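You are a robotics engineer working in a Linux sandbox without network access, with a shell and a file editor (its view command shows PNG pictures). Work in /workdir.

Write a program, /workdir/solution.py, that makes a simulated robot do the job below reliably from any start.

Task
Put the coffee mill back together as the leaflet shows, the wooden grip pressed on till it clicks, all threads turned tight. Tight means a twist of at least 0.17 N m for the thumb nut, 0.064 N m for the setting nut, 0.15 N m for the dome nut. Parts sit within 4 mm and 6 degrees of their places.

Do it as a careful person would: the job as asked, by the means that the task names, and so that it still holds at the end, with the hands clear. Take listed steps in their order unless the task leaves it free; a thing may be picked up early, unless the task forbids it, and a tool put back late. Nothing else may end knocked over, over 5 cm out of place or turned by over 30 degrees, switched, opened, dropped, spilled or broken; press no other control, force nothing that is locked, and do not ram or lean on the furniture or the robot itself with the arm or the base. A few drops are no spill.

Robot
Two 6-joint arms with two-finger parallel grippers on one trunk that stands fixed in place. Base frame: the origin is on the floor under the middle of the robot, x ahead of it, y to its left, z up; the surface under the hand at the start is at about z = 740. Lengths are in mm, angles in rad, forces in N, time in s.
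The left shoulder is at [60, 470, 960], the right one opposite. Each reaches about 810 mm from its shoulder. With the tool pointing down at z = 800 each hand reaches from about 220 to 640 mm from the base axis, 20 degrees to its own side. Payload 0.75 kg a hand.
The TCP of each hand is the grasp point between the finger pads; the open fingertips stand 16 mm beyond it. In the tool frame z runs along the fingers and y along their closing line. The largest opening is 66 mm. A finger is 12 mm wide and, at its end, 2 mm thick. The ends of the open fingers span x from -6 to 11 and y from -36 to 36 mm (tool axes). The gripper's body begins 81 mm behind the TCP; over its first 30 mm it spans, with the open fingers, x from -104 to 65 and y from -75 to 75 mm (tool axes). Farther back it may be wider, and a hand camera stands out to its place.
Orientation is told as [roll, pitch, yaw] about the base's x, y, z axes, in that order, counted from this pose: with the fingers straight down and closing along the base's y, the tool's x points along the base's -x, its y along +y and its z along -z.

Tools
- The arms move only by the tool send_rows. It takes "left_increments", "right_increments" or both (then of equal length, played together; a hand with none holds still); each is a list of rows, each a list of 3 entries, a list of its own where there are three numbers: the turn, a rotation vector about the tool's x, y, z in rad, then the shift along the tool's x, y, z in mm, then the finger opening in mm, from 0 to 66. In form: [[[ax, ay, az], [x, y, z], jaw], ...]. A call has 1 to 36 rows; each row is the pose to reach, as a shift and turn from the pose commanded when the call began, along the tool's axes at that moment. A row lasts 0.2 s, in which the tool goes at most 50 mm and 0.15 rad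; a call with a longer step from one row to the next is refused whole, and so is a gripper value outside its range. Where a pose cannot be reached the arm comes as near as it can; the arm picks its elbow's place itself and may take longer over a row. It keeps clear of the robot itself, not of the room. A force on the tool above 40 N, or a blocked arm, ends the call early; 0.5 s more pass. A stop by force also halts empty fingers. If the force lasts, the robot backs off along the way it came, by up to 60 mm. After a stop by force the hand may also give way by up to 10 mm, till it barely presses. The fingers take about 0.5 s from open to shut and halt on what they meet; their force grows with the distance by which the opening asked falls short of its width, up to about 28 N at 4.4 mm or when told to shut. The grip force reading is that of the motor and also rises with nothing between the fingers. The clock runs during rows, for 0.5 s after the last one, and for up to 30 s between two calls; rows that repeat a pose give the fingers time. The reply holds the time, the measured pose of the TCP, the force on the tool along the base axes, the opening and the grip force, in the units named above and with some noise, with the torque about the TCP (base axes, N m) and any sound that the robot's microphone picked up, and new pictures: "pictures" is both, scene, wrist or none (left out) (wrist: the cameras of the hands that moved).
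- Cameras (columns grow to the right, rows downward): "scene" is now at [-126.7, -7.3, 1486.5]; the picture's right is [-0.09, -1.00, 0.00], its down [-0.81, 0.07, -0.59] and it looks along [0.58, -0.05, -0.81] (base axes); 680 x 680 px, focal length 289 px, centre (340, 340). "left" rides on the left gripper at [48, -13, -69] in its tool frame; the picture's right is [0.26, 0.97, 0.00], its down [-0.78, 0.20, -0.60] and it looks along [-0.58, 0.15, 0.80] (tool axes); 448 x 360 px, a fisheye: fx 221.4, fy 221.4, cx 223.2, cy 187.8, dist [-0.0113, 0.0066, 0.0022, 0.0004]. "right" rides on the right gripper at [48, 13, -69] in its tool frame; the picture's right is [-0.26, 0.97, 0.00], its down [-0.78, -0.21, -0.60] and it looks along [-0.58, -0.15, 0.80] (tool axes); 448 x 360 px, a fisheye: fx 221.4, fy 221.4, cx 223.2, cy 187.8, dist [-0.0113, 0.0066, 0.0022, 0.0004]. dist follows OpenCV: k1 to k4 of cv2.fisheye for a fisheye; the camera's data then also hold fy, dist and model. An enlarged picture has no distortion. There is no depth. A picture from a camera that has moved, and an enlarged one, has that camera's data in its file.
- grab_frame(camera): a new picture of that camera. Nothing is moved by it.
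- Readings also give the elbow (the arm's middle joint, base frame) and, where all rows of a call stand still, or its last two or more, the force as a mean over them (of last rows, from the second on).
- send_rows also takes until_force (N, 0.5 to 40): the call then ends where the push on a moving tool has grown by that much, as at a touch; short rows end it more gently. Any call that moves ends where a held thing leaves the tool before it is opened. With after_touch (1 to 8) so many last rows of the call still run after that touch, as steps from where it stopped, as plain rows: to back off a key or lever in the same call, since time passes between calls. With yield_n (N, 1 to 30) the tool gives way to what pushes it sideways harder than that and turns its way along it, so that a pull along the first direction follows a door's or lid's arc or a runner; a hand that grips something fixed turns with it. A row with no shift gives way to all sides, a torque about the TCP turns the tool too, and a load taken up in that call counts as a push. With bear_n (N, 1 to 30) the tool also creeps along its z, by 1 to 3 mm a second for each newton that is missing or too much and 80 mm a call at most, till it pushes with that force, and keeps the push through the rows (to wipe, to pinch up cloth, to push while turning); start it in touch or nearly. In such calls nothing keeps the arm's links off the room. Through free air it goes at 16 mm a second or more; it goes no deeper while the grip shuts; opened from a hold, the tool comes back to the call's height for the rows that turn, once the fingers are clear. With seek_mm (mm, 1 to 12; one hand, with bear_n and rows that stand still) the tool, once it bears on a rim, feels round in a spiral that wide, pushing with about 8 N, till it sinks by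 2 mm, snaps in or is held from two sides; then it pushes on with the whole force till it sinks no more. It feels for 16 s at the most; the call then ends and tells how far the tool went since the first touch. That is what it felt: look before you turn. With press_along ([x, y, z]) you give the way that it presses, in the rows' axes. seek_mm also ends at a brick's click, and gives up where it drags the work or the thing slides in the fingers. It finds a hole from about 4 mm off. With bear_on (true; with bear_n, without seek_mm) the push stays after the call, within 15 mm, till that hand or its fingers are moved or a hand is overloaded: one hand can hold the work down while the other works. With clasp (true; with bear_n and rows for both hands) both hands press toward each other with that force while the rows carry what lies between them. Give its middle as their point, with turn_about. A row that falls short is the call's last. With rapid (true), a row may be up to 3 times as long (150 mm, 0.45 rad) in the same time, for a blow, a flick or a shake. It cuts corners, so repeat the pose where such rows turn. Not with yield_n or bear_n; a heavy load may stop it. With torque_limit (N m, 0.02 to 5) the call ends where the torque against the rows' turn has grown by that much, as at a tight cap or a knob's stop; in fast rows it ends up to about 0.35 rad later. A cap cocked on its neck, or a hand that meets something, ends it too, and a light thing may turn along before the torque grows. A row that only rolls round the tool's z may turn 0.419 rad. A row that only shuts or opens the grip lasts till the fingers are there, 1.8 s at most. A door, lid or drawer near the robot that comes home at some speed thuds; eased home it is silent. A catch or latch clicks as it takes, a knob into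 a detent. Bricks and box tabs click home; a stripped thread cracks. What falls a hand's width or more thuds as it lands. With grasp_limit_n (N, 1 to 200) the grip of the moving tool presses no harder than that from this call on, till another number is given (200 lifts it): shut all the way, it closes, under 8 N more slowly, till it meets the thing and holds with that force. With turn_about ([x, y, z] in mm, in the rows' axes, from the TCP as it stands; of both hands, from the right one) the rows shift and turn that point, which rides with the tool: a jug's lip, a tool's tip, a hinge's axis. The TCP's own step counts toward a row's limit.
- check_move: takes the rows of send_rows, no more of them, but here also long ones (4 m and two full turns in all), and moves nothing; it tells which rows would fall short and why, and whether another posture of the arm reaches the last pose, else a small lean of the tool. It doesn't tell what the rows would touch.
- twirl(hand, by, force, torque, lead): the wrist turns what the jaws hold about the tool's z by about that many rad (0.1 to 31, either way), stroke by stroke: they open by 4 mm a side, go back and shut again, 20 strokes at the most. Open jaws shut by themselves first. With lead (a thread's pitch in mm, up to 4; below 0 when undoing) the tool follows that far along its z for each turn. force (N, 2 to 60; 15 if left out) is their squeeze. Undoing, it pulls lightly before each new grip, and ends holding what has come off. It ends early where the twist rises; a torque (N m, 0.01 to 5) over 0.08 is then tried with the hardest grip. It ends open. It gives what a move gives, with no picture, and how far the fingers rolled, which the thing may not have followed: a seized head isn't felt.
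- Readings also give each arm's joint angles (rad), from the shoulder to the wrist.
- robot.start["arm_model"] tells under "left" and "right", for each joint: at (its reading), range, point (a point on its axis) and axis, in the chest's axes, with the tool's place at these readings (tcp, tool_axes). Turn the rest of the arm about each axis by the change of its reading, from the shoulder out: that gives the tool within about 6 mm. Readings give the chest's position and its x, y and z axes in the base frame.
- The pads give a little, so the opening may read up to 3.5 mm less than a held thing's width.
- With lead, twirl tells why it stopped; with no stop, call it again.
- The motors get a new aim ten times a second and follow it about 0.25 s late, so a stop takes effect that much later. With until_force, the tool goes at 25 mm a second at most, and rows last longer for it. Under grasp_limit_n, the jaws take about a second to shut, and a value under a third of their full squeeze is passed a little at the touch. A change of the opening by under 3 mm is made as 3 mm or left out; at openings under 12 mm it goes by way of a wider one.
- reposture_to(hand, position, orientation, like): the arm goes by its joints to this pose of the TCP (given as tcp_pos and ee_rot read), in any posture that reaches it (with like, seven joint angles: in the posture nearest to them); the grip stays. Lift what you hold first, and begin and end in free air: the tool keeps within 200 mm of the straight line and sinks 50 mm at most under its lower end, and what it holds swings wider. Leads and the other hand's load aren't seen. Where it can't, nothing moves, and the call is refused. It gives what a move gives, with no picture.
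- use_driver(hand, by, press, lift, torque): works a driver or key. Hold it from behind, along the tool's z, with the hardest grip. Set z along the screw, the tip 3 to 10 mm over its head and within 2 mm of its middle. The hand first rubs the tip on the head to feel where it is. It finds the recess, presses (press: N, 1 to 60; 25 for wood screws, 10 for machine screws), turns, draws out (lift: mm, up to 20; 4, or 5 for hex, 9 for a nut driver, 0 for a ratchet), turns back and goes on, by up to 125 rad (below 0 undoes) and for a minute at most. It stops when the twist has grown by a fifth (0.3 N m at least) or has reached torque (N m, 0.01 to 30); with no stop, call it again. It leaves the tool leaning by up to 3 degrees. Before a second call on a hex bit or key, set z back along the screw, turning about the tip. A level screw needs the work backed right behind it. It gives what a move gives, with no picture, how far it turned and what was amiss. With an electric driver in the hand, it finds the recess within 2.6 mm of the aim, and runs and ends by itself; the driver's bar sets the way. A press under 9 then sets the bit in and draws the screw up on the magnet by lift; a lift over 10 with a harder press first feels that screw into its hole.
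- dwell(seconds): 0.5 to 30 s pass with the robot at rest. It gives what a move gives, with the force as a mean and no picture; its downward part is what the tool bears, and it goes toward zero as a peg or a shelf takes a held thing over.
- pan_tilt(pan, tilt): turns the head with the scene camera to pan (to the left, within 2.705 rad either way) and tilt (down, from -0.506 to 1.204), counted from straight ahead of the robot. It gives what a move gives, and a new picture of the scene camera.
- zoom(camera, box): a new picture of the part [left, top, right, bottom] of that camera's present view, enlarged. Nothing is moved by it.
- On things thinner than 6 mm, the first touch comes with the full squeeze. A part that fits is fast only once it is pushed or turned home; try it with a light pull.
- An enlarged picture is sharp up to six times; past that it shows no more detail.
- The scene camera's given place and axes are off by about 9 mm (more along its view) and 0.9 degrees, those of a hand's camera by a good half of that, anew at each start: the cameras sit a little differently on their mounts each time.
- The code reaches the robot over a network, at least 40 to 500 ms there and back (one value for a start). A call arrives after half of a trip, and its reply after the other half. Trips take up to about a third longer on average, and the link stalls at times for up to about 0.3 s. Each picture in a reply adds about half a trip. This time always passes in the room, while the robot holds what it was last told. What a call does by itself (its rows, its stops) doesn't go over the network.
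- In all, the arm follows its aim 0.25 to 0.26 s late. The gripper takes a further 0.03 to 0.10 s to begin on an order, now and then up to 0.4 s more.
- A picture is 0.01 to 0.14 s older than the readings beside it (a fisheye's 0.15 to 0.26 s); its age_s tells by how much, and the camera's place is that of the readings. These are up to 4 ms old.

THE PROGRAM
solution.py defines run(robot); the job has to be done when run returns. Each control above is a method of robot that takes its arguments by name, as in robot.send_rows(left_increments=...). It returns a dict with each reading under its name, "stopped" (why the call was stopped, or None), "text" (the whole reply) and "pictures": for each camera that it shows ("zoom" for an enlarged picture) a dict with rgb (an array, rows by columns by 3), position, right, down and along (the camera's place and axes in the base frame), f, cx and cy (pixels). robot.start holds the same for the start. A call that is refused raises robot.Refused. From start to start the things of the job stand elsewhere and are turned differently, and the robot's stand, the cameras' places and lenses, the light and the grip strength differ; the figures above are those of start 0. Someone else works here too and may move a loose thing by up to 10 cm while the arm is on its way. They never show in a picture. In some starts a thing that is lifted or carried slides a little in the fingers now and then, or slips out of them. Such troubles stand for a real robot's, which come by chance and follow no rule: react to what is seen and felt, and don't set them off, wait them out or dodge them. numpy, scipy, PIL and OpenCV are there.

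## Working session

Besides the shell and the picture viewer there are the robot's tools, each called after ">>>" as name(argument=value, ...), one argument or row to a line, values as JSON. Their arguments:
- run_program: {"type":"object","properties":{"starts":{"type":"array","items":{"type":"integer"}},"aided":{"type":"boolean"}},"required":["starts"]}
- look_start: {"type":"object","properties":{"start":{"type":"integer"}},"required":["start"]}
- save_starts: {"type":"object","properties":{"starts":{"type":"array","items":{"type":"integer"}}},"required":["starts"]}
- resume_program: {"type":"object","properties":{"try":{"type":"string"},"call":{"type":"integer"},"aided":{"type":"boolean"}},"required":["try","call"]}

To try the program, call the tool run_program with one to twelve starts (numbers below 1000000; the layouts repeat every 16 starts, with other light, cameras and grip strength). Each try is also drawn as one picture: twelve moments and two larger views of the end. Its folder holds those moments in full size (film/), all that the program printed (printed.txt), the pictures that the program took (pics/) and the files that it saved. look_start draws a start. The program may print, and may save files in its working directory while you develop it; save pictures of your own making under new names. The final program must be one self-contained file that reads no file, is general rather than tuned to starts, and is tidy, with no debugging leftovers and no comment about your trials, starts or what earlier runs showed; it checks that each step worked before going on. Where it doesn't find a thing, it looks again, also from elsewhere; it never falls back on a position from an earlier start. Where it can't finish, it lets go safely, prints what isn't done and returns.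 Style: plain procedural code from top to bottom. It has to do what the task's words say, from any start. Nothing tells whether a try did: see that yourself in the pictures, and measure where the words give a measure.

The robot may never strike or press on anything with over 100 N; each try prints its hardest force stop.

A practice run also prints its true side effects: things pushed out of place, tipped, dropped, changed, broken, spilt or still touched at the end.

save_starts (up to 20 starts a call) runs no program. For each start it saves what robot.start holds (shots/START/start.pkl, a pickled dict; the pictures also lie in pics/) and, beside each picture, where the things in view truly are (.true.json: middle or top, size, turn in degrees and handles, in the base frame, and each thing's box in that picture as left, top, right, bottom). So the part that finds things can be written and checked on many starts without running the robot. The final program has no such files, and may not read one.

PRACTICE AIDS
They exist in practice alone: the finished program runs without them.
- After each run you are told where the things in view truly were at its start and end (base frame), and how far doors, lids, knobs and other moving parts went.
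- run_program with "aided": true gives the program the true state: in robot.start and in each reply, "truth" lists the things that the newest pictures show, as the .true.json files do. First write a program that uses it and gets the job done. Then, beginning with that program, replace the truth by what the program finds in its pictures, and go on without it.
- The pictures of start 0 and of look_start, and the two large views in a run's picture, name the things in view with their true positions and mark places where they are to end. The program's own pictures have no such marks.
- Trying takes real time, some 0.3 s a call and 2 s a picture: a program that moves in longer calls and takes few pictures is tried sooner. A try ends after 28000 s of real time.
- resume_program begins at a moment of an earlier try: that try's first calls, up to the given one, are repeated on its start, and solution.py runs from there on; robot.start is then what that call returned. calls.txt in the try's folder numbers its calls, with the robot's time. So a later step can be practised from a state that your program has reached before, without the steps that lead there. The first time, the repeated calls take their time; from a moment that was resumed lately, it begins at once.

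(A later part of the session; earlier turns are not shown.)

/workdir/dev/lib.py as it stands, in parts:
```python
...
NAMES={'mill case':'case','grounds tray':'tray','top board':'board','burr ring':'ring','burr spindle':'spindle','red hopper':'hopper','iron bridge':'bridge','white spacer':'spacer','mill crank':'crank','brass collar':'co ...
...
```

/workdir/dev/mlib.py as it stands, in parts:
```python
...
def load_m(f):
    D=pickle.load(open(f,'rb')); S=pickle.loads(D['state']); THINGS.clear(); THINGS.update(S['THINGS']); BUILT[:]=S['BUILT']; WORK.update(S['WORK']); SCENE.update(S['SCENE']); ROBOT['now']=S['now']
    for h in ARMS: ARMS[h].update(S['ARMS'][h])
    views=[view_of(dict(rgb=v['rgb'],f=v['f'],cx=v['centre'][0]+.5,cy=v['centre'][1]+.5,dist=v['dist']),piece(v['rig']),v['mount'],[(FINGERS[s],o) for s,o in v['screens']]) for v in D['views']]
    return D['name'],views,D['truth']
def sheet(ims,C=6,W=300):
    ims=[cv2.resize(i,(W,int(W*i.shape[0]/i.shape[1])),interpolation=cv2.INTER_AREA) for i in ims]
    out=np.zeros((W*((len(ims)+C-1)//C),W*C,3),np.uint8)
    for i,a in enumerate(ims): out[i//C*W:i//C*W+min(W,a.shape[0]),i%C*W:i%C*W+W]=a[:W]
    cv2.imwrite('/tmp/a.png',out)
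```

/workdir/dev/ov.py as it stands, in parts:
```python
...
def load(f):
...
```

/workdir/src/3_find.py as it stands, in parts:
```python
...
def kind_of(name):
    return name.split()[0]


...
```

```bash
cd /workdir && sed -n '/DROP board/,$p' runs/071_start9/log.txt | cut -c1-220 | head -90
```

```text
[144 247s] DROP board far 45 up 44 -> [39. 18. 91.] tilt 0 dyaw 0
[155 267s] ONMILL True board [302.   34.1 825.2] y-83 ERR[-0.1  3.  -0.1] dy-0.1 t0.3/0 | [301.  34. 829.] t0 0.96/752; [337.  28. 759.] t40 0.56/434; [256.   8. 744.] t29 0.62/212
[155 267s] ======== step 2 top board cpu 55
[157 300s] mill [-1.1  9.7  2.2  0.1  0.1 -0.3] cas 0.43/430
[157 300s]    . case [262.4  22.7 739.8] y96 ERR[-0.5  6.5 -0.1] dy0.4 t0.1/0
[158 300s] MISHAP the mill is not where it was
[158 300s] mill [0. 0. 0. 0. 0. 0.] 0.3967391304347826
[158 300s]    . case [262.4  22.7 739.8] y96 ERR[-0.5  6.5 -0.1] dy0.4 t0.1/0
[165 312s] ======== step 2 top board cpu 56
[168 322s] mill [  1.2 -10.5  -2.3  -0.2  -0.3   0.1] cas 0.46/289
[168 322s]    . case [263.7  12.2 737.5] y96 ERR[ 0.4 -3.7 -2.4] dy0.5 t0.2/0
[169 322s] mill [ 0.  -0.5  0.3 -0.2 -0.  -0.3] cas 0.46/326
[169 322s]    . case [263.7  11.7 737.8] y96 ERR[ 0.4 -3.9 -2.1] dy0.2 t0.4/0
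[173 336s] locate left True 0.88/200 moved [ 0.7  3.6 -0.5] board [302.6  37.7 824.7] y-83 ERR[ 0.6  6.7 -0.6] dy0.2 t0.3/0
[181 346s] glide True -1.2 at0 [ 1.2 -0.6  0.8] end [ 1.2 -0.6  0.8  2.2]
[185 350s] take left board [260.5  33.9 844.3] az-82/t24 miss [ 0.2 -1.   0.9  0.1  0.1 -0.8] w 40.3
[188 355s] load 0.86/156 [-0.2  1.2 -1.9 -0.2  0.1  0.5] board [263.9  11.8 914.6] y-84 ERR[-0.1  5.8 -0.7] dy-0.1 t0.4/0
[200 366s] glide False 4 
     x [ 0.5 -0.9 -1.   0.  -0.2  0.   0.3  0.3  0.7  0.9  0.9] 
     y [ 0.7 -0.4 -0.2 -0.2  0.7  0.4  0.3  0.1 -0.5 -1.1 -1.4] 
     z [9.5 8.3 6.5 5.4 3.3 2.9 2.2 2.1 2.5 2.4 2.5] 
     F [1.8 1.6 0.8 1.1 0.7 1.  4.6 7.8 6.9 6.9 7.8]
[204 371s] load 0.88/154 [-0.1  0.1 -0.1  0.1  0.6 -0.1] board [263.6  13.7 909.6] y-84 ERR[ 0.6  6.6 -0.7] dy0.4 t0.9/1
[218 384s] glide False 4 
     x [1.1 0.1 1.  1.2 1.  1.2 0.8 1.  1.1 1.2 1.2 1.2 1.3] 
     y [-2.1 -1.4 -1.4 -1.5 -0.7 -0.7  0.4  0.3  0.4  0.2 -0.1 -0.6 -0.9] 
     z [11.   9.4  8.1  6.5  5.4  4.8  3.2  2.8  2.3  2.3  2.3  2.4  2.3] 
     F [0.8 1.3 1.9 2.  0.4 0.5 0.9 0.6 1.4 5.8 5.1 7.7 8.9]
[222 388s] load 0.88/155 [ 0.1  0.   0.1  0.1  0.8 -0.2] board [263.6  14.5 907.9] y-84 ERR[ 0.6  6.4 -0.4] dy0.3 t1.2/1
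[237 403s] glide False 4 
     x [-0.1  0.2  0.1  0.2 -0.4 -0.3 -0.4 -0.3 -0.2 -0.1 -0.1  0.   0.3] 
     y [ 0.7  0.1  0.2 -0.1  0.4  0.2  0.4  0.  -0.3 -0.7 -1.  -1.8 -2.5] 
     z [10.3  8.5  8.2  6.9  4.7  3.3  2.6  2.1  2.1  2.1  1.9  2.1  1.9] 
     F [1.8 0.7 1.9 0.9 1.5 2.5 1.4 2.9 3.9 6.1 8.4 6.5 9.5]
[241 407s] load 0.88/153 [-0.2 -0.  -0.2 -0.2  1.4 -0.1] board [263.3  13.4 908.9] y-84 ERR[ 0.3  6.3 -0.4] dy0.4 t1.8/1
[255 421s] glide False 4 
     x [-1.  -0.5  0.2  0.3  0.4 -0.   0.1  0.1  0.3  0.5  0.6  0.6] 
     y [ 0.7  1.3  0.7  0.6  0.9  0.6  0.3  0.3 -0.2 -0.4 -0.8 -1.3] 
     z [10.7  8.4  7.6  6.2  3.7  3.8  2.5  2.1  2.2  2.1  2.1  2.2] 
     F [2.2 1.  1.1 1.3 0.3 1.9 2.1 3.2 4.  7.2 6.4 8.3]
[259 426s] load 0.89/147 [-0.  -0.3  0.2  0.1  0.1 -0.1] board [261.7  12.4 907.6] y-84 ERR[-0.2  6.3 -0.7] dy0.1 t0.6/0
[276 441s] glide False 4 
     x [-0.7  0.1 -0.3 -0.1  0.3 -0.   0.1  0.1 -0.1  0.   0.4  0.6  0.6  0.7] 
     y [-1.  -0.9  0.3  0.2  0.1  0.2 -0.1 -0.   0.1 -0.6 -1.2 -1.8 -1.9 -1.9] 
     z [10.5  9.6  8.   7.6  6.   5.3  3.6  2.7  1.9  1.9  1.9  2.   2.3  1.6] 
     F [ 1.3  1.8  1.7  1.7  1.1  0.5  0.4  1.   3.2  5.1  5.5  7.4  8.6 11.5]
[280 446s] load 0.88/149 [-0.3  0.2 -0.   0.1  2.  -0. ] board [261.9  13.1 909.4] y-84 ERR[-0.   5.9 -0.9] dy-0.0 t2.2/2
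[295 460s] glide False 4 
     x [-1.9 -0.5  0.2  0.2  0.1  0.2  0.6  0.4  0.7  0.7  1.1  1.3  1.5] 
     y [ 0.1  0.3  0.9  0.9  0.7  0.5  0.8  0.9  0.5  0.4 -0.  -0.9 -1.4] 
     z [10.3  9.2  7.3  6.4  5.1  4.7  2.8  2.   2.   2.   2.   1.8  1.9] 
     F [2.1 0.8 0.9 0.5 0.4 1.6 1.9 2.5 2.7 3.4 3.8 5.3 7.2]
[299 465s] load 0.86/150 [-0.2 -0.1 -0.1 -0.1  0.   0. ] board [263.7  12.5 909.9] y-84 ERR[ 0.7  6.5 -0.4] dy0.2 t0.3/0
[315 480s] glide False 4 
     x [ 2.1 -0.8 -1.3 -1.1 -1.7 -1.6 -1.2 -1.2 -1.2 -0.6 -0.6 -0.5 -0.2  0.2] 
     y [-0.7 -1.7 -1.5 -1.1 -0.4 -0.4 -0.6 -0.1 -0.4 -0.7 -0.7 -0.9 -1.4 -2.2] 
     z [12.  10.9  9.9  8.9  7.4  6.5  5.2  4.2  2.   2.3  2.3  2.3  2.3  2.5] 
     F [2.2 1.2 0.3 1.4 2.  1.9 2.4 1.7 1.2 3.4 4.9 5.6 6.2 9.1]
[319 484s] load 0.85/151 [ 0.5  0.1 -0.3 -0.   0.1  0. ] board [263.8  13.  910. ] y-84 ERR[ 0.8  7.  -1.3] dy0.4 t0.2/0
[333 497s] glide False 4 
     x [ 0.9  0.9 -0.5 -0.9 -1.1 -0.4 -0.2 -0.2  0.2  0.3  0.3  0.4  0.5] 
     y [-0.4  0.2  0.7  0.6 -0.  -0.1 -0.4 -0.6 -0.7 -0.9 -1.  -0.8 -1. ] 
     z [11.4  9.6  8.2  6.8  6.3  4.2  3.2  2.4  2.   2.   2.   2.2  2.2] 
     F [1.2 1.4 0.7 0.6 1.6 1.3 1.1 1.5 4.4 4.8 6.6 6.4 8.3]
[337 502s] load 0.87/151 [-0.2  0.2 -0.  -0.   0.1 -0.1] board [261.8  11.8 910.2] y-84 ERR[ 0.8  6.8 -1.1] dy0.3 t0.2/0
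[351 514s] glide False 4 
     x [ 0.1  0.   0.4  0.5  0.5  0.4  0.4  0.  -0.2 -0.3 -0.3 -0.2  0.2] 
     y [-0.4  0.  -0.1 -0.1 -0.   0.2 -0.1  0.2 -0.4 -0.6 -0.7 -1.2 -1.5] 
     z [10.8  8.8  7.2  6.8  6.3  5.2  3.4  2.6  2.3  2.2  2.2  2.4  2.5] 
     F [0.7 0.7 1.4 0.9 1.  1.3 0.2 0.8 3.1 4.9 5.5 7.5 8.3]
[355 519s] load 0.88/149 [-0.3 -0.1  0.2 -0.   0.1  0. ] board [264.1  11.7 910. ] y-84 ERR[ 1.1  5.7 -1.3] dy0.4 t0.2/0
[370 533s] glide False 4 
     x [-2.2 -2.4 -1.8 -1.5 -1.4  0.2 -0.6 -0.7 -0.7 -0.4 -0.2  0.1  0.3] 
     y [ 1.   0.8  1.2  0.6  0.8  1.9  1.1  0.2 -0.2 -0.7 -1.1 -1.3 -1.5] 
     z [9.6 8.3 7.2 6.3 5.  3.3 2.2 2.3 2.3 2.2 2.2 2.1 2.1] 
     F [2.  0.9 1.1 0.7 1.7 1.3 1.6 2.4 5.3 4.7 6.8 6.9 7.8]
[372 537s] MISHAP the board does not go onto the case
[383 549s] glide False 1 
     x [ 0.1 -1.3 -1.4 -1.3 -0.9 -0.5  0.1] 
     y [-2.2 -1.4 -0.5  0.1 -0.1 -1.2 -1.9] 
     z [10.2  8.   5.2  2.1  0.9  0.8  0.7] 
     F [1.4 0.6 1.3 1.4 4.9 8.6 9.6]
[383 549s] let_go [260.1  33.1 843.4] az-83/t30 w 39.9
[387 555s] locate left True 0.85/194 moved [-1.  -0.1 -0.3] board [301.8  34.6 824.4] y-83 ERR[ 0.8  6.6 -0.9] dy0.8 t0.3/0
[393 566s] ======== step 2 top board cpu 58
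[395 571s] MISHAP the mill is not where it was
[395 571s] mill [0. 0. 0. 0. 0. 0.] 0.38095238095238093
[395 571s]    . case [263.7  11.7 737.8] y96 ERR[ 0.4 -2.9 -2.1] dy0.2 t0.4/0
[402 583s] ======== step 2 top board cpu 59
[404 588s] MISHAP the mill is not where it was
```

```bash
cd /workdir && sed -n '/DROP board/,$p' runs/071_start16/log.txt | cut -c1-220 | head -40; echo; sed -n '/DROP bridge/,/thumb/p' runs/071_start24/log.txt | cut -c1-260 | head; echo;  sed -n '/DROP spindle/,/hopper/p' runs/071_start1/log.txt | cut -c1-260 | head; cat src/9_dev.py | head -120
```

```text
[107 219s] DROP board far 30 up 51 -> [  2.   4. 119.] tilt 40 dyaw -11
[115 233s] mill [-2.1 -0.8  1.8  0.   0.1  0.2] cas 0.63/90 boa 0.19/327
[115 233s]    . case [259.8  46.4 740.8] y98 ERR[3.9 3.3 0.9] dy-0.2 t0.1/0
[115 233s]    . board [261.9  46.6 825.8] y-82 ERR[ -2.1  -4.4 -28.5] dy11.7 t0.1/40
[117 241s] mill [-3.  -2.1  0.3  0.1  0.   0.2] cas 0.53/95 boa 0.08/301
[117 241s]    . case [258.9  45.1 739.3] y98 ERR[ 2.9  1.9 -0.6] dy-0.2 t0.1/0
[117 241s]    . board [258.2  44.1 824.3] y-82 ERR[ -5.8  -6.9 -30. ] dy11.8 t0.1/40
[123 263s] ONMILL True board [269.6  55.  855.2] y-83 ERR[3.4 3.1 0. ] dy10.7 t40.4/40 | [267.  54. 858.] t40 0.86/819; [270.  55. 852.] t39 0.68/797; [274.  55. 848.] t37 0.65/732
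[123 263s] ======== step 2 top board cpu 50
[123 263s] put_aside board
[127 312s] locate right True 0.93/148 moved [ 1.9  1.7 -1.7] board [271.5  56.7 853.5] y-83 ERR[ 5.3  4.8 -1.7] dy10.9 t41.0/40
[135 324s] glide True -1.2 at0 [-0.1  0.1  1. ] end [-0.1  0.1  1.   1.5]
[136 325s] take right board [256.9  91.1 881.8] az-173/t-4 miss [ 0.  -0.3 -0.1  0.1  0.1 -0.1] w 40.1
[138 328s] load 0.88/118 [-0.4 -0.5  0.8 -0.6  0.4  0.1] board [271.   56.6 891.6] y-83 ERR[ 4.8  4.6 -2.6] dy10.0 t41.2/40
[139 332s] NEWS send_rows ['stopped in row 11 (right hand): the held thing left the tool; the commanded pose is now the measured one']
[140 334s] MISHAP stopped in row 11 (right hand): the held thing left the tool; the commanded pose is now the measured one
[150 358s] mill [-2.  -0.9  1.4  0.   0.1  0.1] cas 0.85/101 boa 0.19/327
[150 358s]    . case [259.9  46.3 740.5] y98 ERR[4.  3.3 0.5] dy-0.3 t0.1/0
[150 358s]    . board [261.6  46.6 825.5] y-82 ERR[-70.4  68.6  33.2] dy-22.3 t0.1/61
[152 366s] mill [-2.5 -1.7  1.6  0.1  0.1  0.1] cas 0.84/145 boa 0.25/294
[152 366s]    . case [259.4  45.5 740.6] y98 ERR[3.5 2.3 0.7] dy-0.3 t0.1/0
[152 366s]    . board [260.4  43.2 825.6] y-82 ERR[-71.6  65.2  33.3] dy-22.4 t0.2/61
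[158 387s] ONMILL False board [277.3  32.8 740. ] y-94 ERR[-54.7  54.8 -52.3] dy-33.9 t0.0/61 | [232.  41. 797.] t32 0.56/439; [284.  54. 756.] t23 0.51/188; [298.  48. 729.] t51 0.49/92
[162 425s] SEARCH 3 2 0.00 board
[162 425s] SEARCH 3 0 0.00 board
[166 442s] SEARCH 2 2 0.00 board
[166 442s] SEARCH 2 0 0.00 board
[171 465s] SEARCH 2 2 0.31 board [329.2   6.7 740. ] y-62 ERR[ -2.8  28.7 -52.3] dy-1.5 t0.0/61
[171 465s] SEARCH 2 0 0.39 board [314.2 243.4 750. ] y-68 ERR[-17.8 265.4 -42.3] dy-7.8 t0.0/61
[175 472s] SEARCH 3 2 0.00 board
[175 472s] SEARCH 3 0 0.00 board
[179 489s] SEARCH 2 2 0.26 board [319.7 -31.1 750. ] y-130 ERR[-12.3  -9.1 -42.3] dy-70.3 t0.0/61
[179 489s] SEARCH 2 0 0.32 board [320.3 -26.5 750. ] y-130 ERR[-11.7  -4.5 -42.3] dy-70.3 t0.0/61
[184 506s] SEARCH 2 2 0.31 board [181.7  29.1 740. ] y-69 ERR[-150.3   51.1  -52.3] dy-9.0 t0.0/61
[184 506s] SEARCH 2 0 0.00 board
[189 527s] SEARCH 2 2 0.00 board
[189 527s] SEARCH 2 0 0.00 board
[194 544s] SEARCH 2 2 0.00 board
[194 544s] SEARCH 2 0 0.00 board
[194 544s] MISHAP the board is nowhere to be seen

[471 883s] DROP bridge far 8 up 29 -> [ -2. -22. 127.] tilt 0 dyaw 2
[478 890s] mill [-2.5  0.1 -0.7  0.1  0.8  0.1] cas 0.77/57 boa 0.96/291 tra 0.00/0 rin 0.52/101 spi 0.86/85 hop 0.74/301
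[478 890s]    . case [262.4   1.6 740.6] y90 ERR[-3.7  0.6  0.6] dy0.4 t0.1/0
[478 890s]    . spindle [261.6  -1.  810.6] y60 ERR[-3.4  1.   0.1] dy0.0 t0.1/0
[478 890s]    . hopper [262.8  -0.9 833.5] y91 ERR[-4.2  1.1  0.4] dy0.0 t0.1/0
[480 897s] mill [-0.8 -0.1 -1.3 -0.   0.1 -0. ] cas 0.81/37 boa 0.86/219 tra 0.00/0 rin 0.46/120 spi 0.71/47 hop 0.75/312 bri 0.63/288
[480 897s]    . case [261.6   1.5 739.3] y90 ERR[-4.4  0.6 -0.6] dy0.4 t0.1/0
[480 897s]    . spindle [262.1   0.8 809.3] y60 ERR[-3.3  1.9 -1.2] dy0.0 t1.1/0
[480 897s]    . bridge [262.3  -1.2 864.3] y-87 ERR[-0.7 18.8 -0.8] dy0.5 t0.3/0
[480 897s] ======== step 8 bridge cpu 72

[452 796s] DROP spindle far 3 up 35 -> [ 18.   2. 127.] tilt 24 dyaw 1
[459 802s] mill [ 0.6  1.2 -0.8  0.1  0.3  0.3] cas 0.78/87 boa 0.97/400 tra 0.00/0 rin 0.92/206
[459 802s]    . case [262.4   1.2 739.5] y97 ERR[ 5.2 -1.  -0.4] dy-0.4 t0.2/0
[459 802s]    . ring [263.4   2.8 812.6] y-53 ERR[ 4.4 -1.2 -0.1] dy-0.0 t0.2/0
[461 810s] mill [ 1.1 -1.2  1.1 -0.2  0.1  0. ] cas 0.82/71 boa 0.81/230 tra 0.00/0 rin 0.91/196 spi 0.87/130
[461 810s]    . case [263.4   0.  740.6] y97 ERR[ 6.4 -2.   0.7] dy-0.3 t0.1/0
[461 810s]    . spindle [261.9   1.3 810.7] y21 ERR[ 5.8 -2.6  0.2] dy0.0 t0.2/0
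[461 810s] ======== step 6 spindle cpu 87
[461 810s] ######## hopper

# ================================================================ development hook
import time as _time, pickle as _pickle, base64 as _b64, traceback as _tb, resource as _res
np.set_printoptions(precision=1, suppress=True, linewidth=220)
cv2.setNumThreads(1)
_N = {'mill case': 'case', 'grounds tray': 'tray', 'top board': 'board', 'burr ring': 'ring', 'burr spindle': 'spindle', 'red hopper': 'hopper', 'iron bridge': 'bridge', 'white spacer': 'spacer', 'mill crank': 'crank', 'brass collar': 'collar', 'thumb nut': 'thumb', 'setting nut': 'setting', 'dome nut': 'dome', 'wooden grip': 'grip'}
_D = dict(n=0, truth=[], log=[], view=None, fit=None, pic=None)
_G = globals()
def _p(*a): print(f"[{_D['n']} {ROBOT['now'].get('t', 0):.0f}s]", *a, file=_D['f'], flush=True)
def _wrap(name):
    def deco(f):
        if name in _G:
            old = _G[name]; _G[name] = lambda *a, **k: f(old, *a, **k)
    return deco
def _desc(T): return f"{T[:3,3]} az{(np.degrees(np.arctan2(T[1,1],T[0,1]))+90)%360-180:.0f}/t{-np.degrees(np.arcsin(T[2,0])):.0f}"
def _err(name, pose=None):
    pose = THINGS[name] if pose is None else pose; k = kind_of(name); V = SHAPES[k]['corners']
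    c = apply(pose, (V.min(0) + V.max(0)) / 2); T = [t for t in _D['truth'] if _N.get(t['name']) == k]
    if not T: return f'{name} {pose[:3,3]} y{yaw_of(pose):.1f} t{tilt_of(pose):.1f}'
    t = min(T, key=lambda t: norm(c - t['centre'])); m = 360 / {**SYMMETRY, **FLATS}.get(k, 1e9)
    return f"{name} {pose[:3,3]} y{yaw_of(pose):.0f} ERR{c - t['centre']} dy{(yaw_of(pose) - t['yaw'] - 90 + m / 2) % m - m / 2:.1f} t{tilt_of(pose):.1f}/{t.get('tilt')}"
@_wrap('call')
def _(old, control, **k):
    r = old(control, **k); _D['n'] += 1
    if r.get('pictures'): _D['truth'] = r.get('truth') or []
    _D['log'].append((_D['n'], control, {'k': list(k)} | {a: b for a, b in r.items() if a not in ('pictures', 'text') and (a != 'truth' or r.get('pictures'))}))
    news = [l for l in r['text'].split('\n') if l and not l.startswith(('left', 'right', 'chest', 'head', 't:', 'stops so', 'picture')) or 'reach' in l]
    if news and control not in ('zoom', 'grab_frame', 'pan_tilt') or r.get('stopped'): _p('NEWS', control, str(news)[:300])
    return r
@_wrap('fit')
def _(old, views, pieces, *a):
    old(views, pieces, *a); _D['fit'] = views, pieces
def _draw(tag, which=-1):
    if not _D['fit']: return
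    views, pieces = _D['fit']; view = views[which]
    keep = {k: v for k, v in view.items() if k in ('f', 'centre', 'dist', 'size')}
    names = {id(s): k for k, s in SHAPES.items()}; names.update({id(FINGERS[s]): f'F{s}' for s in FINGERS}); names.update({id(FINGERTIPS[s]): f'T{s}' for s in FINGERS})
    pk = lambda shapes: [(names[id(s)], o) for s, o in shapes]
    _pickle.dump(dict(keep, n=view.get('n'), rig=view['rig']['pose'], mount=view['mount'], screens=pk(view['screens']), truth=_D['truth'], before=_D.get('before'),
                      pieces=[dict(t, shapes=pk(t['shapes'])) for t in view.get('shows', pieces)]), open(f"v{_D['n']:04d}_{tag.replace(' ', '')}.pkl", 'wb'))
def _state():
    strip = lambda v: {k: x for k, x in v.items() if k in ('f', 'centre', 'dist', 'size', 'mount')}
    return _pickle.dumps(dict(TURNS=TURNS, PLAY=PLAY, THINGS=THINGS, BUILT=BUILT, WORK=WORK, n=_D['n'], ARMS={h: {k: strip(v) if k == 'lens' else v for k, v in a.items()} for h, a in ARMS.items()},
                              SCENE={k: strip(v) if k == 'view' else v for k, v in SCENE.items()}, now={k: v for k, v in ROBOT['now'].items() if k.startswith(('left', 'right'))}))
@_wrap('view_of')
def _(old, *a):
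    _D['before'] = _state(); return dict(old(*a), n=_D['n'])
@_wrap('search')
def _(old, views, name, *a, **k):
    r = old(views, name, *a, **k)
    if not k: _p('search', name, f'{r[0]:.2f}', None if r[1] is None else _err(name, r[1]))
    return r
@_wrap('search_any_way_up')
def _(old, views, name, *a, **k):
    r = old(views, name, *a, **k); _p('SEARCH', len(views), len(a), f'{r[0]:.2f}', name if r[1] is None else _err(name, r[1]))
    if a and r[1] is not None:
        for i, v in enumerate(views): _D['fit'] = [v], [part(name, (1, 1, 1, 1, 1, 1), r[1])]; _draw(f'sea{i}_' + name)
    return r
@_wrap('match')
def _(old, *a):
    r = old(*a); _D.setdefault('M', []).append(r); return r
@_wrap('recognise')
def _(old, views, name):
    _D['M'] = []; r = old(views, name); M = _D['M']; n = len(M) // 4; L = [(M[k + i], M[k + n + i]) for k in (0, 2 * n) for i in range(n)]
    L.sort(key=lambda p: -evidence(p[0]) - evidence(p[1]))
    _p('EXAMINE', r, _err(name), '|', ' '.join(f"{tilt_of(a['pose']):.0f}:{evidence(a):.0f}+{evidence(b):.0f}" for a, b in L[:5]))
    for i, v in enumerate(views): _D['fit'] = [v], [part(name, (1, 1, 1, 1, 1, 1))]; _draw(f'exa{i}_' + name)
    return r
@_wrap('triangulate')
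def _(old, views, name, pose):
    r = old(views, name, pose); _D['T'].append(r); _D['V'] = views; return r
@_wrap('lies_on_mill')
def _(old, name):
    _D['T'] = []; st = _state(); r = old(name)
    if _D['T']:
        L = sorted(_D['T'], key=lambda t: -evidence(t)); L = [t for i, t in enumerate(L) if all(norm(middle_of(name, t['pose']) - middle_of(name, u['pose'])) > 4 for u in L[:i])][:3]
        _p('ONMILL', r, _err(name), '|', '; '.join(f"{middle_of(name, t['pose']).round()} t{tilt_of(t['pose']):.0f} {t['score']:.2f}/{t['seen']}" for t in L))
        names = {id(FINGERS[s]): s for s in FINGERS}
        keep = [dict({k: v[k] for k in ('rgb', 'f', 'centre', 'dist', 'size', 'mount')}, rig=v['rig']['pose'], screens=[(names[id(s)], o) for s, o in v['screens']]) for v in _D['V']]
        _pickle.dump(dict(name=name, views=keep, truth=_D['truth'], state=st, found=THINGS[name] if r else None), open(f"m{_D['n']:04d}_{name.replace(' ', '')}.pkl", 'wb'))
    return r
@_wrap('find_mount')
def _(old, hand):
    try: old(hand)
    finally: _p('mount', hand, change_to(ARMS[hand]['mount'], np.eye(4)) * [1, 1, 1, 57, 57, 57], f"{_D['fit'][0][0]['rig']['score']:.2f}"); _draw('mount', 0)
@_wrap('place_view')
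def _(old, hand, view):
    r = old(hand, view); g = view['rig']; _p('place_view', hand, r, f"{g['score']:.2f}/{g['seen']}", change_to(g['pose'], g['guess']) * [1, 1, 1, 57, 57, 57]); _draw('cal'); return r
@_wrap('solve_errors')
def _(old, hand, views):
    old(hand, views); _D['res' + hand] = np.array([change_to(v['rig']['pose'], true_pose(hand, v['joints'])) * [1, 1, 1, 57, 57, 57] for v in views])
@_wrap('calibrate')
def _(old, views):
    old(views)
    for h in ARMS: _p('errors', h, np.degrees(ARMS[h]['errors'][:6]), ARMS[h]['errors'][6:], 'rms', (_D['res' + h] ** 2).mean(0) ** .5 * [1, 1, 1, 10, 10, 10], len(_D['res' + h]))
    _draw('scene', 1)
    if _D['truth']: call('grab_frame', camera='scene')
    for n in THINGS: _p('  ', _err(n))
@_wrap('locate')
def _(old, hand, name, *a):
    before = THINGS[name]; r = old(hand, name, *a); t = _D['fit'][1][0]
    _p('locate', hand, r, f"{t['score']:.2f}/{t['seen']}", 'moved', change_to(t['pose'], before)[:3], _err(name, t['pose'])); _draw('loc_' + name); return r
@_wrap('locate_load')
def _(old, hand):
    arm = ARMS[hand]; name = arm['held']
    try: return old(hand)
    finally:
        t = _D['fit'][1][0]; _p('load', f"{t['score']:.2f}/{t['seen']}", change_to(t['pose'], frame([3, 0, 9])) * [1, 1, 1, 57, 57, 57], _err(name, tool(hand) @ inv(arm['grip']))); _draw('load_' + name)
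@_wrap('locate_mill')
def _(old, view, *a, **k):
    before = THINGS['case']; r = None
    try: r = old(view, *a, **k); return r
    finally:
        _p('mill', change_to(THINGS['case'], before) * [1, 1, 1, 57, 57, 57], ' '.join(f"{n[:3]} {t['score']:.2f}/{t['seen']}" for n, t in r.items()) if r else _D['fit'][1][0]['score']); _draw('mill')
        for n in dict.fromkeys(['case', *(['spindle'] if 'spindle' in BUILT else []), *BUILT[-1:], *(a[0] if a else [])]): _p('   .', _err(n))
@_wrap('take')
def _(old, hand, name, grip, width):
    try: old(hand, name, grip, width)
    finally: _p('take', hand, name, _desc(tool(hand)), 'miss', change_to(inv(THINGS[name] @ grip) @ tool(hand), np.eye(4)) * [1, 1, 1, 57, 57, 57], 'w', reading(hand, 'width'))
@_wrap('let_go')
```

```bash
cd /workdir && sed -n 120,179p src/9_dev.py | cut -c1-330; python3 - <<'E'
import re,glob,collections
S=collections.defaultdict(list)
for f in sorted(glob.glob('runs/06[0-9]_*/log.txt')+glob.glob('runs/07*/log.txt')):
    L=open(f).read().split('\n')
    for i,l in enumerate(L):
        if 'let_go' in l:
            for m in L[i+1:i+3]:
                if '] mill' in m:
                    r=re.findall(r'(\w{3}) (\d\.\d\d)/(\d+)',m)
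                    if r: S[r[-1][0]].append((float(r[-1][1]),int(r[-1][2]),f[5:-8]))
                    break
for k,v in S.items():
    v.sort(); print(k,len(v),[x for x in v[:5]], 'median',v[len(v)//2][:2])
E
```

```text
@_wrap('let_go')
def _(old, hand, *a):
    _p('let_go', _desc(tool(hand)), 'w', reading(hand, 'width')); old(hand, *a)
@_wrap('send')
def _(old, hand, *a, **k):
    r = old(hand, *a, **k); _D['log'][-1][2].update(hand=hand, cmd=ARMS[hand]['command'].copy(), q=joints(hand)); return r
@_wrap('grip_nut')
def _(old, hand, name, *a):
    r = old(hand, name, *a); _p('grip_nut', f'h={r:.2f}', 'miss', change_to(tool(hand), nut_grip(hand, name, *a)) * [1, 1, 1, 57, 57, 57], 'w', reading(hand, 'width')); return r
@_wrap('turn_nut')
def _(old, hand, name, *a, **k):
    T = tool(hand); r = old(hand, name, *a, **k); _p('turn', r, f'q6 {joints(hand)[5]:.2f}', tool(hand)[:3, 3] - T[:3, 3], 'Mz', reading(hand, 'moment')[2], 'Fz', reading(hand, 'force')[2], 'w', reading(hand, 'width')); return r
@_wrap('twist')
def _(old, hand):
    r = old(hand); _p('twist', f'{r:.3f}', [e[2][hand + '_moment'][2] for e in _D['log'][-4:]]); return r
@_wrap('centre_camera')
def _(old, hand, *a):
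    m = ARMS[hand]['mount']; old(hand, *a); _p('centre', (ARMS[hand]['mount'] - m)[:3, 3])
@_wrap('locate_crank')
def _(old, hand, *a):
    try: return old(hand, *a)
    finally: t = _D['fit'][1][0]; _p('crank', f"{t['score']:.2f}/{t['seen']}", change_to(t['pose'], t['guess']) * [1, 1, 1, 57, 57, 57], _err('crank', t['pose'])); _draw('crank')
@_wrap('vantage')
def _(old, hand, pose, marks):
    r = old(hand, pose, marks); _p('vantage', (r - pose)[:3, 3], _desc(r)); return r
@_wrap('put_aside')
def _(old, name, *a):
    _p('put_aside', name); old(name, *a)
@_wrap('shift')
def _(old, hand, *a, **k):
    old(hand, *a, **k)
    if 'trace' in _D: _D['trace'].append((tool(hand), reading(hand, 'force')[2]))
@_wrap('glide')
def _(old, hand, pose, depth, point, *a, **k):
    _D['trace'] = [(tool(hand), reading(hand, 'force')[2])]; r = None
    try: r = old(hand, pose, depth, point, *a, **k); return r
    finally:
        E = np.array([np.r_[apply(T, point) - apply(pose, point), f] for T, f in _D.pop('trace')])[-14:].T
        _p('glide', r, depth, *(['\n     x', E[0], '\n     y', E[1], '\n     z', E[2], '\n     F', E[3]] if not r else ['at0', E[:3, np.abs(E[2]).argmin()], 'end', E[:, -1]]))
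_oi = Mishap.__init__
def _mi(self, *a):
    _oi(self, *a); _p('MISHAP', *a); _D['mis'] = _D.get('mis', 0) + 1
    if _D['mis'] > 9: raise RuntimeError(a)
Mishap.__init__ = _mi
def _step(i, title, f):
    def g(*a):
        _D.setdefault(f's{i}', None) or _D.update({f's{i}': open(f'state{i}.pkl', 'wb').write(_state())}); _p(f'======== step {i} {title} cpu {_time.process_time():.0f}'); return f(*a)
    return g
_run = run
def run(robot):
    _D['f'] = open('log.txt', 'w'); ROBOT.update(link=robot, now=robot.start)
    STEPS[:] = [(t, _step(i, t, f), *a) for i, (t, f, *a) in enumerate(STEPS)][_FIRST:_LAST + 1]
    if _STATE:
        S = _pickle.loads(_b64.b64decode(_STATE)); TURNS.update(S['TURNS']); PLAY.update(S['PLAY']); THINGS.update(S['THINGS']); BUILT[:] = S['BUILT']; WORK.update(S['WORK']); SCENE.update(S['SCENE']); _D['n'] = S['n']
        for h in ARMS: ARMS[h].update(S['ARMS'][h])
        for k, v in S['now'].items(): robot.start.setdefault(k, v)
    try: _G.get('_main', _run)(robot)
    except Exception: print(_tb.format_exc()[-100 if _D.get('mis', 0) > 9 else -700:])
    _pickle.dump(_D['log'], open('calls.pkl', 'wb')); open(f'state{_LAST + 1}.pkl', 'wb').write(_state())
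    print('calls', _D['n'], 'cpu', round(_time.process_time()), 'MB', _res.getrusage(0).ru_maxrss // 1024)
cas 7 [(0.68, 547, '071_start2'), (0.71, 438, '067_start125'), (0.72, 449, '071_start3'), (0.73, 450, '060_start23'), (0.73, 454, '062_start52')] median (0.73, 450)
boa 20 [(0.24, 343, '071_start2'), (0.53, 240, '067_start125'), (0.65, 174, '067_start123'), (0.76, 303, '071_start10'), (0.82, 240, '062_start52')] median (0.89, 110)
tra 20 [(0.64, 17, '067_start121'), (0.78, 299, '067_start113'), (0.78, 302, '067_start114'), (0.78, 314, '071_start10'), (0.81, 312, '067_start127')] median (0.84, 306)
rin 18 [(0.89, 206, '071_start10'), (0.93, 209, '067_start113'), (0.94, 220, '067_start112'), (0.94, 220, '071_start2'), (0.94, 225, '071_start14')] median (0.95, 223)
spi 15 [(0.79, 96, '067_start114'), (0.8, 97, '071_start14'), (0.8, 101, '071_start24'), (0.82, 95, '067_start120'), (0.82, 99, '067_start113')] median (0.86, 97)
hop 18 [(0.93, 342, '071_start1'), (0.94, 319, '071_start3'), (0.94, 339, '071_start14'), (0.94, 349, '067_start124'), (0.95, 341, '071_start14')] median (0.96, 327)
bri 16 [(0.86, 267, '067_start114'), (0.89, 280, '067_start121'), (0.92, 168, '067_start112'), (0.94, 180, '071_start2'), (0.94, 248, '071_start3')] median (0.96, 278)
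thu 34 [(0.9, 95, '067_start114'), (0.9, 97, '067_start114'), (0.91, 96, '067_start112'), (0.92, 86, '067_start126'), (0.92, 95, '071_start3')] median (0.93, 96)
spa 16 [(0.34, 65, '071_start24'), (0.82, 60, '067_start114'), (0.85, 54, '067_start124'), (0.85, 54, '071_start14'), (0.85, 55, '067_start125')] median (0.87, 57)
set 15 [(0.85, 109, '067_start113'), (0.85, 121, '071_start2'), (0.87, 107, '071_start14'), (0.87, 112, '067_start126'), (0.87, 113, '067_start122')] median (0.89, 107)
cra 12 [(0.53, 288, '067_start114'), (0.6, 224, '067_start120'), (0.6, 225, '067_start127'), (0.6, 227, '067_start121'), (0.61, 286, '067_start123')] median (0.65, 261)
col 12 [(0.81, 70, '067_start123'), (0.83, 73, '067_start122'), (0.84, 65, '067_start113'), (0.86, 66, '067_start114'), (0.86, 73, '067_start115')] median (0.89, 66)
dom 12 [(0.85, 128, '067_start113'), (0.87, 122, '067_start126'), (0.87, 125, '067_start123'), (0.87, 128, '067_start125'), (0.88, 123, '067_start121')] median (0.88, 129)
gri 12 [(0.83, 61, '067_start114'), (0.85, 77, '067_start127'), (0.86, 76, '067_start124'), (0.87, 65, '067_start120'), (0.87, 71, '067_start113')] median (0.88, 71)
```

```bash
cd /workdir && cat dev/mlib.py dev/t_m2.py dev/ed.py; ls runs/071_start16/*.pkl | grep /m0; ls runs/071_start6/*.pkl runs/071_start1/*.pkl runs/071_start10/*.pkl| grep /m0
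```

```text
from lib import *
def load_m(f):
    D=pickle.load(open(f,'rb')); S=pickle.loads(D['state']); THINGS.clear(); THINGS.update(S['THINGS']); BUILT[:]=S['BUILT']; WORK.update(S['WORK']); SCENE.update(S['SCENE']); ROBOT['now']=S['now']
    for h in ARMS: ARMS[h].update(S['ARMS'][h])
    views=[view_of(dict(rgb=v['rgb'],f=v['f'],cx=v['centre'][0]+.5,cy=v['centre'][1]+.5,dist=v['dist']),piece(v['rig']),v['mount'],[(FINGERS[s],o) for s,o in v['screens']]) for v in D['views']]
    return D['name'],views,D['truth']
def sheet(ims,C=6,W=300):
    ims=[cv2.resize(i,(W,int(W*i.shape[0]/i.shape[1])),interpolation=cv2.INTER_AREA) for i in ims]
    out=np.zeros((W*((len(ims)+C-1)//C),W*C,3),np.uint8)
    for i,a in enumerate(ims): out[i//C*W:i//C*W+min(W,a.shape[0]),i%C*W:i%C*W+W]=a[:W]
    cv2.imwrite('/tmp/a.png',out)
from mlib import *
def plan(name):
    goal=raised(seat_of(name),ENTRIES[kind_of(name)][3]); placing=final_holds(name,goal,tilts_for(name))
    cost,*p=best_carry(name,holds(name,THINGS[name],placing),placing,goal)
    H=holds(name,THINGS[name],any_hold(name))
    s=f'direct {cost:.0f}'
    if p: T=THINGS[name]@p[1]; s+=f' {p[0]} tooltilt {np.degrees(np.arccos(-T[2,2])):.0f} at {T[:3,3].round()}'
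    return s+f' | any: {len(H)} best {sorted(round(c) for c,_ in H.values())[:4]}'
if __name__=='__main__':
  for run in sorted(glob.glob('/workdir/runs/'+sys.argv[1])):
    F=sorted(glob.glob(run+'/m*.pkl'))
    if not F: continue
    name,hv,truth=load_m(F[0]); name,sv,truth=load_m(F[1]); views=sv+hv; t0=time.time()
    t=[t for t in truth if NAMES.get(t['name'])==kind_of(name)]
    R=[triangulate(views,name,p) for p in perches(without_mill(views[0]),name)]; r=max(R,key=evidence)
    print(run[-3:],t and (t[0]['centre'],t[0].get('tilt')),f"{time.time()-t0:.0f}s {middle_of(name,r['pose']).round()} t{tilt_of(r['pose']):.0f} {r['score']:.2f}/{r['seen']}")
    THINGS[name]=r['pose']; pickle.dump(r['pose'],open(run+'/found.pkl','wb')); print('    ',plan(name),flush=True)
def sub(p,*pairs):
    p='/workdir/src/'+p; s=open(p).read()
    for a,b in zip(pairs[::2],pairs[1::2]):
        assert s.count(a)==1,(p,a,s.count(a)); s=s.replace(a,b)
    open(p,'w').write(s)
def fn(p,name,text):
    """replace a top-level function"""
    import re
    p='/workdir/src/'+p; s=open(p).read(); a=s.index('def '+name+'('); m=re.search(r'\n\n\n|\n\n?$',s[a:]); b=a+m.start()
    open(p,'w').write(s[:a]+text.strip('\n')+s[b:] if text.strip() else s[:a]+s[b:].lstrip('\n'))
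runs/071_start16/m0123_board.pkl
runs/071_start16/m0158_board.pkl
runs/071_start16/m0211_board.pkl
runs/071_start16/m0264_board.pkl
runs/071_start1/m0176_board.pkl
runs/071_start1/m0394_ring.pkl
runs/071_start1/m0497_hopper.pkl
runs/071_start1/m0564_bridge.pkl
runs/071_start1/m0668_thumb.pkl
runs/071_start1/m0865_spacer.pkl
runs/071_start1/m0946_spacer.pkl
runs/071_start10/m0153_board.pkl
runs/071_start10/m0323_ring.pkl
runs/071_start10/m0400_spindle.pkl
runs/071_start10/m0610_spindle.pkl
runs/071_start10/m0720_spindle.pkl
runs/071_start6/m0137_board.pkl
runs/071_start6/m0297_ring.pkl
runs/071_start6/m0356_ring.pkl
```

```bash
cd /workdir && cat dev/lib.py | head -30; cat > /tmp/t1.py <<'E'
import sys; sys.path.insert(0,'/workdir/dev')
from mlib import *
ims=[]
for f in ['runs/071_start16/m0158_board.pkl','runs/071_start1/m0865_spacer.pkl','runs/071_start6/m0297_ring.pkl','runs/071_start10/m0400_spindle.pkl']:
    name,views,truth=load_m('/workdir/'+f)
    print(f,[(t['centre'],t.get('tilt')) for t in truth if NAMES.get(t['name'])==kind_of(name)])
    D=pickle.load(open('/workdir/'+f,'rb'))
    ims+= [v['rgb'][...,::-1].copy() for v in D['views']]
sheet(ims,6,300)
E
python3 /tmp/t1.py
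```

```text
import glob,pickle,time,sys
for _f in sorted(glob.glob('/workdir/src/[0-8]*.py')): exec(compile(open(_f).read(),_f,'exec'))
np.set_printoptions(precision=2,suppress=True,linewidth=200)
NAMES={'mill case':'case','grounds tray':'tray','top board':'board','burr ring':'ring','burr spindle':'spindle','red hopper':'hopper','iron bridge':'bridge','white spacer':'spacer','mill crank':'crank','brass collar':'collar','thumb nut':'thumb','setting nut':'setting','dome nut':'dome','wooden grip':'grip'}
def from_truth(truth):
    B={}
    for t in truth:
        if t['name'] not in NAMES: continue
        k=NAMES[t['name']]; T=flat(*t['centre'][:2],t['foot_top_z'][0],t['yaw']+90)
        if k=='crank': T=T@flat(0,39,0)
        B[k+' 2' if k in B else k]=T
    return B
def drawn(view,pieces,scale=1,gamma=.7):
    im=cv2.resize((255*(view['rgb'][:,:,::-1]/255.)**gamma).astype('uint8'),None,fx=scale,fy=scale,interpolation=cv2.INTER_CUBIC)
    for i,(P,_) in enumerate(outline(view,pieces,4)):
        for u in (pixel(view,P)+.5)*scale-.5: im[int(round(u[1])),int(round(u[0]))]=[(0,255,0),(255,255,0),(255,0,255),(0,255,255)][i%4]
    return im
def state(run,n):
    S=pickle.load(open(f'/workdir/runs/{run}/state{n}.pkl','rb')); THINGS.clear(); THINGS.update(S['THINGS']); BUILT[:]=S['BUILT']; WORK.update(S['WORK']); SCENE.update(S['SCENE']); ROBOT['now']=S['now']
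    for h in ARMS: ARMS[h].update(S['ARMS'][h])
runs/071_start16/m0158_board.pkl [([332.0, -22.0, 796.0], 61)]
runs/071_start1/m0865_spacer.pkl [([269.0, 5.0, 877.0], 0)]
runs/071_start6/m0297_ring.pkl [([256.0, 3.0, 837.0], 42)]
runs/071_start10/m0400_spindle.pkl [([174.0, 34.0, 842.0], 96)]
```

View /tmp/a.png

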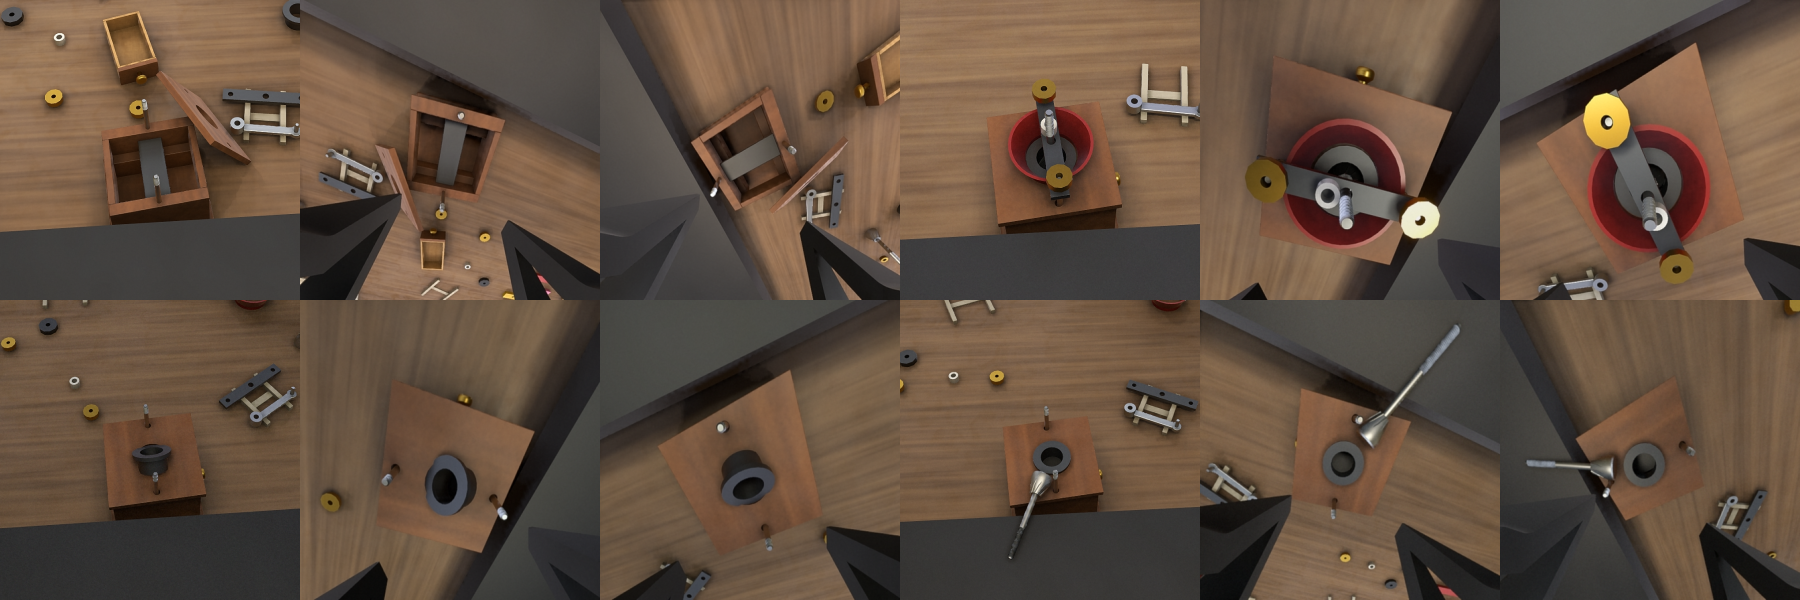

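```bash
cd /workdir && grep -h ONMILL runs/071_start*/log.txt | sed 's/ERR\[[^]]*\]//' | cut -c1-210 | grep False | head -30; echo; grep -h ONMILL runs/071_start*/log.txt | grep True | sed 's/.*True \(\w*\).*| \[[^]]*\] \(t[0-9]*\) \([0-9.]*\/[0-9]*\);.*/\1 \2 \3/' | tr '\n' ';'
```

```text
[564 1007s] ONMILL False bridge [317.6 -23.9 740. ] y-84  dy25.5 t0.0/180 | [376. -73. 793.] t4 0.63/249; [367. -81. 796.] t96 0.55/266; [363. -69. 792.] t49 0.54/240
[668 1189s] ONMILL False thumb [325.1  48.9 740. ] y36  dy-10.5 t0.0/180 | [230.   3. 738.] t61 0.00/0; [226. -40. 769.] t23 0.00/0; [384.  55. 841.] t12 0.50/99
[865 1561s] ONMILL False spacer [271.5   3.6 740. ] y-39  dy-0.0 t0.0/0 | [211. -45. 785.] t66 0.65/21; [297. -86. 878.] t1 0.53/93; [297. -87. 873.] t2 0.52/97
[946 1830s] ONMILL False spacer [271.5   3.6 740. ] y-39  dy-0.0 t0.0/0 | [333. -94. 806.] t58 0.66/62; [335. -92. 812.] t6 0.55/89; [202.  39. 808.] t65 0.65/18
[400 787s] ONMILL False spindle [271.   -7.4 740. ] y36  dy0.0 t0.0/96 | [193.  31. 840.] t94 0.67/264; [217.  25. 810.] t59 0.62/86; [217.  23. 824.] t67 0.59/99
[610 1421s] ONMILL False spindle [323.5  90.1 757.4] y87  dy0.0 t92.5/96 | [194.  22. 838.] t94 0.65/232; [196.  12. 806.] t92 0.53/136; [200.  41. 759.] t15 0.52/58
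[720 1914s] ONMILL False spindle [326.   95.1 752.7] y81  dy-0.0 t93.1/96 | [191.  19. 842.] t92 0.67/242; [275.  87. 756.] t92 0.66/155; [274.  83. 751.] t91 0.64/141
[604 1059s] ONMILL False bridge [280.  -12.1 740. ] y-91  dy-24.8 t0.0/0 | [257.  -3. 798.] t27 0.48/22; [297.   5. 805.] t25 0.39/23; [295.  -8. 794.] t27 0.28/13
[1201 1786s] ONMILL False thumb [316.4   5.9 740. ] y30  dy12.7 t0.0/0 | [310. -59. 927.] t53 0.61/64; [271. -79. 958.] t55 0.59/77; [276. -83. 963.] t51 0.56/68
[1404 2062s] ONMILL False spacer [292.6  17.6 740. ] y89  dy-0.0 t0.0/90 | [275. -87. 961.] t53 0.74/49; [276. -78. 962.] t53 0.43/64; [316.   9. 859.] t55 0.20/15
[1568 2348s] ONMILL False setting [274.1   9.7 740. ] y-20  dy4.2 t0.0/180 | [300.  79. 903.] t53 0.41/76; [277. -83. 961.] t52 0.38/122; [345.  -4. 819.] t58 0.29/73
[158 387s] ONMILL False board [277.3  32.8 740. ] y-94  dy-33.9 t0.0/61 | [232.  41. 797.] t32 0.56/439; [284.  54. 756.] t23 0.51/188; [298.  48. 729.] t51 0.49/92
[211 592s] ONMILL False board [277.3  32.8 740. ] y-94  dy-33.9 t0.0/61 | [232.  42. 798.] t32 0.54/445; [279.  46. 769.] t47 0.57/222; [288.  53. 744.] t19 0.54/109
[264 797s] ONMILL False board [277.3  32.8 740. ] y-94  dy-33.9 t0.0/61 | [236.  42. 790.] t32 0.52/409; [291.  46. 740.] t48 0.56/124; [283.  51. 758.] t20 0.49/186
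[510 966s] ONMILL False bridge [281.2  11.8 740. ] y-87  dy56.5 t0.0/13 | [196.   8. 810.] t24 0.65/319; [203.  16. 792.] t95 0.56/225; [290.  23. 744.] t25 0.39/13
[626 1208s] ONMILL False thumb [313.7  23.6 740. ] y94  dy2.5 t0.0/0 | [309. -61. 926.] t88 0.53/55; [347.  68. 854.] t6 0.35/151; [351.  67. 845.] t12 0.33/153
[768 1469s] ONMILL False spacer [320.   27.9 740. ] y-42  dy-0.0 t0.0/180 | [306. -52. 930.] t88 0.56/47; [310. -59. 930.] t90 0.54/49; [209.  29. 782.] t65 0.60/10
[616 1126s] ONMILL False spacer [306.5  21.  740. ] y-29.4 t0.0 | [319. -20. 858.] t93 0.59/101; [317. -20. 862.] t87 0.53/111; [207. -24. 864.] t93 0.53/108
[704 1281s] ONMILL False spacer [262.1   1.5 873.7] y-59  dy-0.0 t0.3/0 | [320. -20. 858.] t92 0.63/101; [207. -19. 866.] t91 0.55/99; [316. -20. 864.] t88 0.53/112
[790 1594s] ONMILL False spacer [262.1   1.5 873.7] y-59  dy-0.0 t0.3/0 | [320. -20. 857.] t92 0.62/101; [288. -34. 858.] t92 0.59/73; [264. -37. 854.] t100 0.62/47
[886 1955s] ONMILL False spacer [262.1   1.5 873.7] y-59  dy-0.0 t0.3/0 | [320. -20. 857.] t92 0.59/101; [262.   0. 845.] t37 0.74/18; [324. -19. 853.] t59 0.54/104
[579 1306s] ONMILL False bridge [293.9 -33.  740. ] y-84  dy-15.9 t0.0/180 | [320. -98. 777.] t7 0.73/335; [ 329. -100.  764.] t8 0.72/316; [317. -95. 783.] t9 0.68/343
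[692 1578s] ONMILL False thumb [324.5  22.2 740. ] y6  dy-15.0 t0.0/0 | [263. -36. 849.] t91 0.56/56; [197.  57. 809.] t90 0.53/70; [282. -30. 830.] t18 0.57/9
[833 1868s] ONMILL False spacer [278.8   5.9 740. ] y-39  dy0.0 t0.0/0 | [264. -32. 853.] t91 0.56/57; [280.  10. 880.] t37 0.51/129; [243.  -2. 929.] t89 0.50/162
[137 245s] ONMILL False board [271.2   5.4 740. ] y-85  dy-0.1 t0.0/5 | [265.   5. 783.] t21 0.69/310; [253.   5. 768.] t27 0.58/276; [266.   7. 775.] t50 0.58/254
[297 526s] ONMILL False ring [265.    0.9 740. ] y20  dy-0.0 t0.0/42 | [258.   3. 837.] t42 0.94/332; [276.   6. 791.] t49 0.00/0; [305.  89. 896.] t55 0.40/152
[356 724s] ONMILL False ring [265.    0.9 740. ] y20  dy-0.0 t0.0/42 | [258.   4. 837.] t42 0.95/335; [261.   4. 833.] t34 0.58/299; [266.   5. 796.] t31 0.00/0

board t35 0.94/658;ring t0 0.97/422;hopper t7 0.98/695;board t0 0.96/614;ring t1 0.91/364;board t0 0.96/679;ring t0 0.94/415;spindle t0 0.91/237;hopper t7 0.97/670;board t40 0.86/819;board t41 0.88/863;ring t1 0.92/420;setting t1 0.91/219;board t0 0.95/759;ring t28 0.92/378;spindle t0 0.82/200;hopper t7 0.98/618;thumb t1 0.95/156;board t38 0.81/586;ring t0 0.93/406;spindle t0 0.94/153;hopper t8 0.94/590;spacer t13 0.80/119;setting t90 0.82/174;setting t90 0.79/174;setting t90 0.77/157;setting t90 0.76/179;setting t90 0.80/157;setting t90 0.78/162;setting t90 0.77/163;setting t90 0.77/162;board t0 0.95/756;board t0 0.95/783;board t0 0.96/752;
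```

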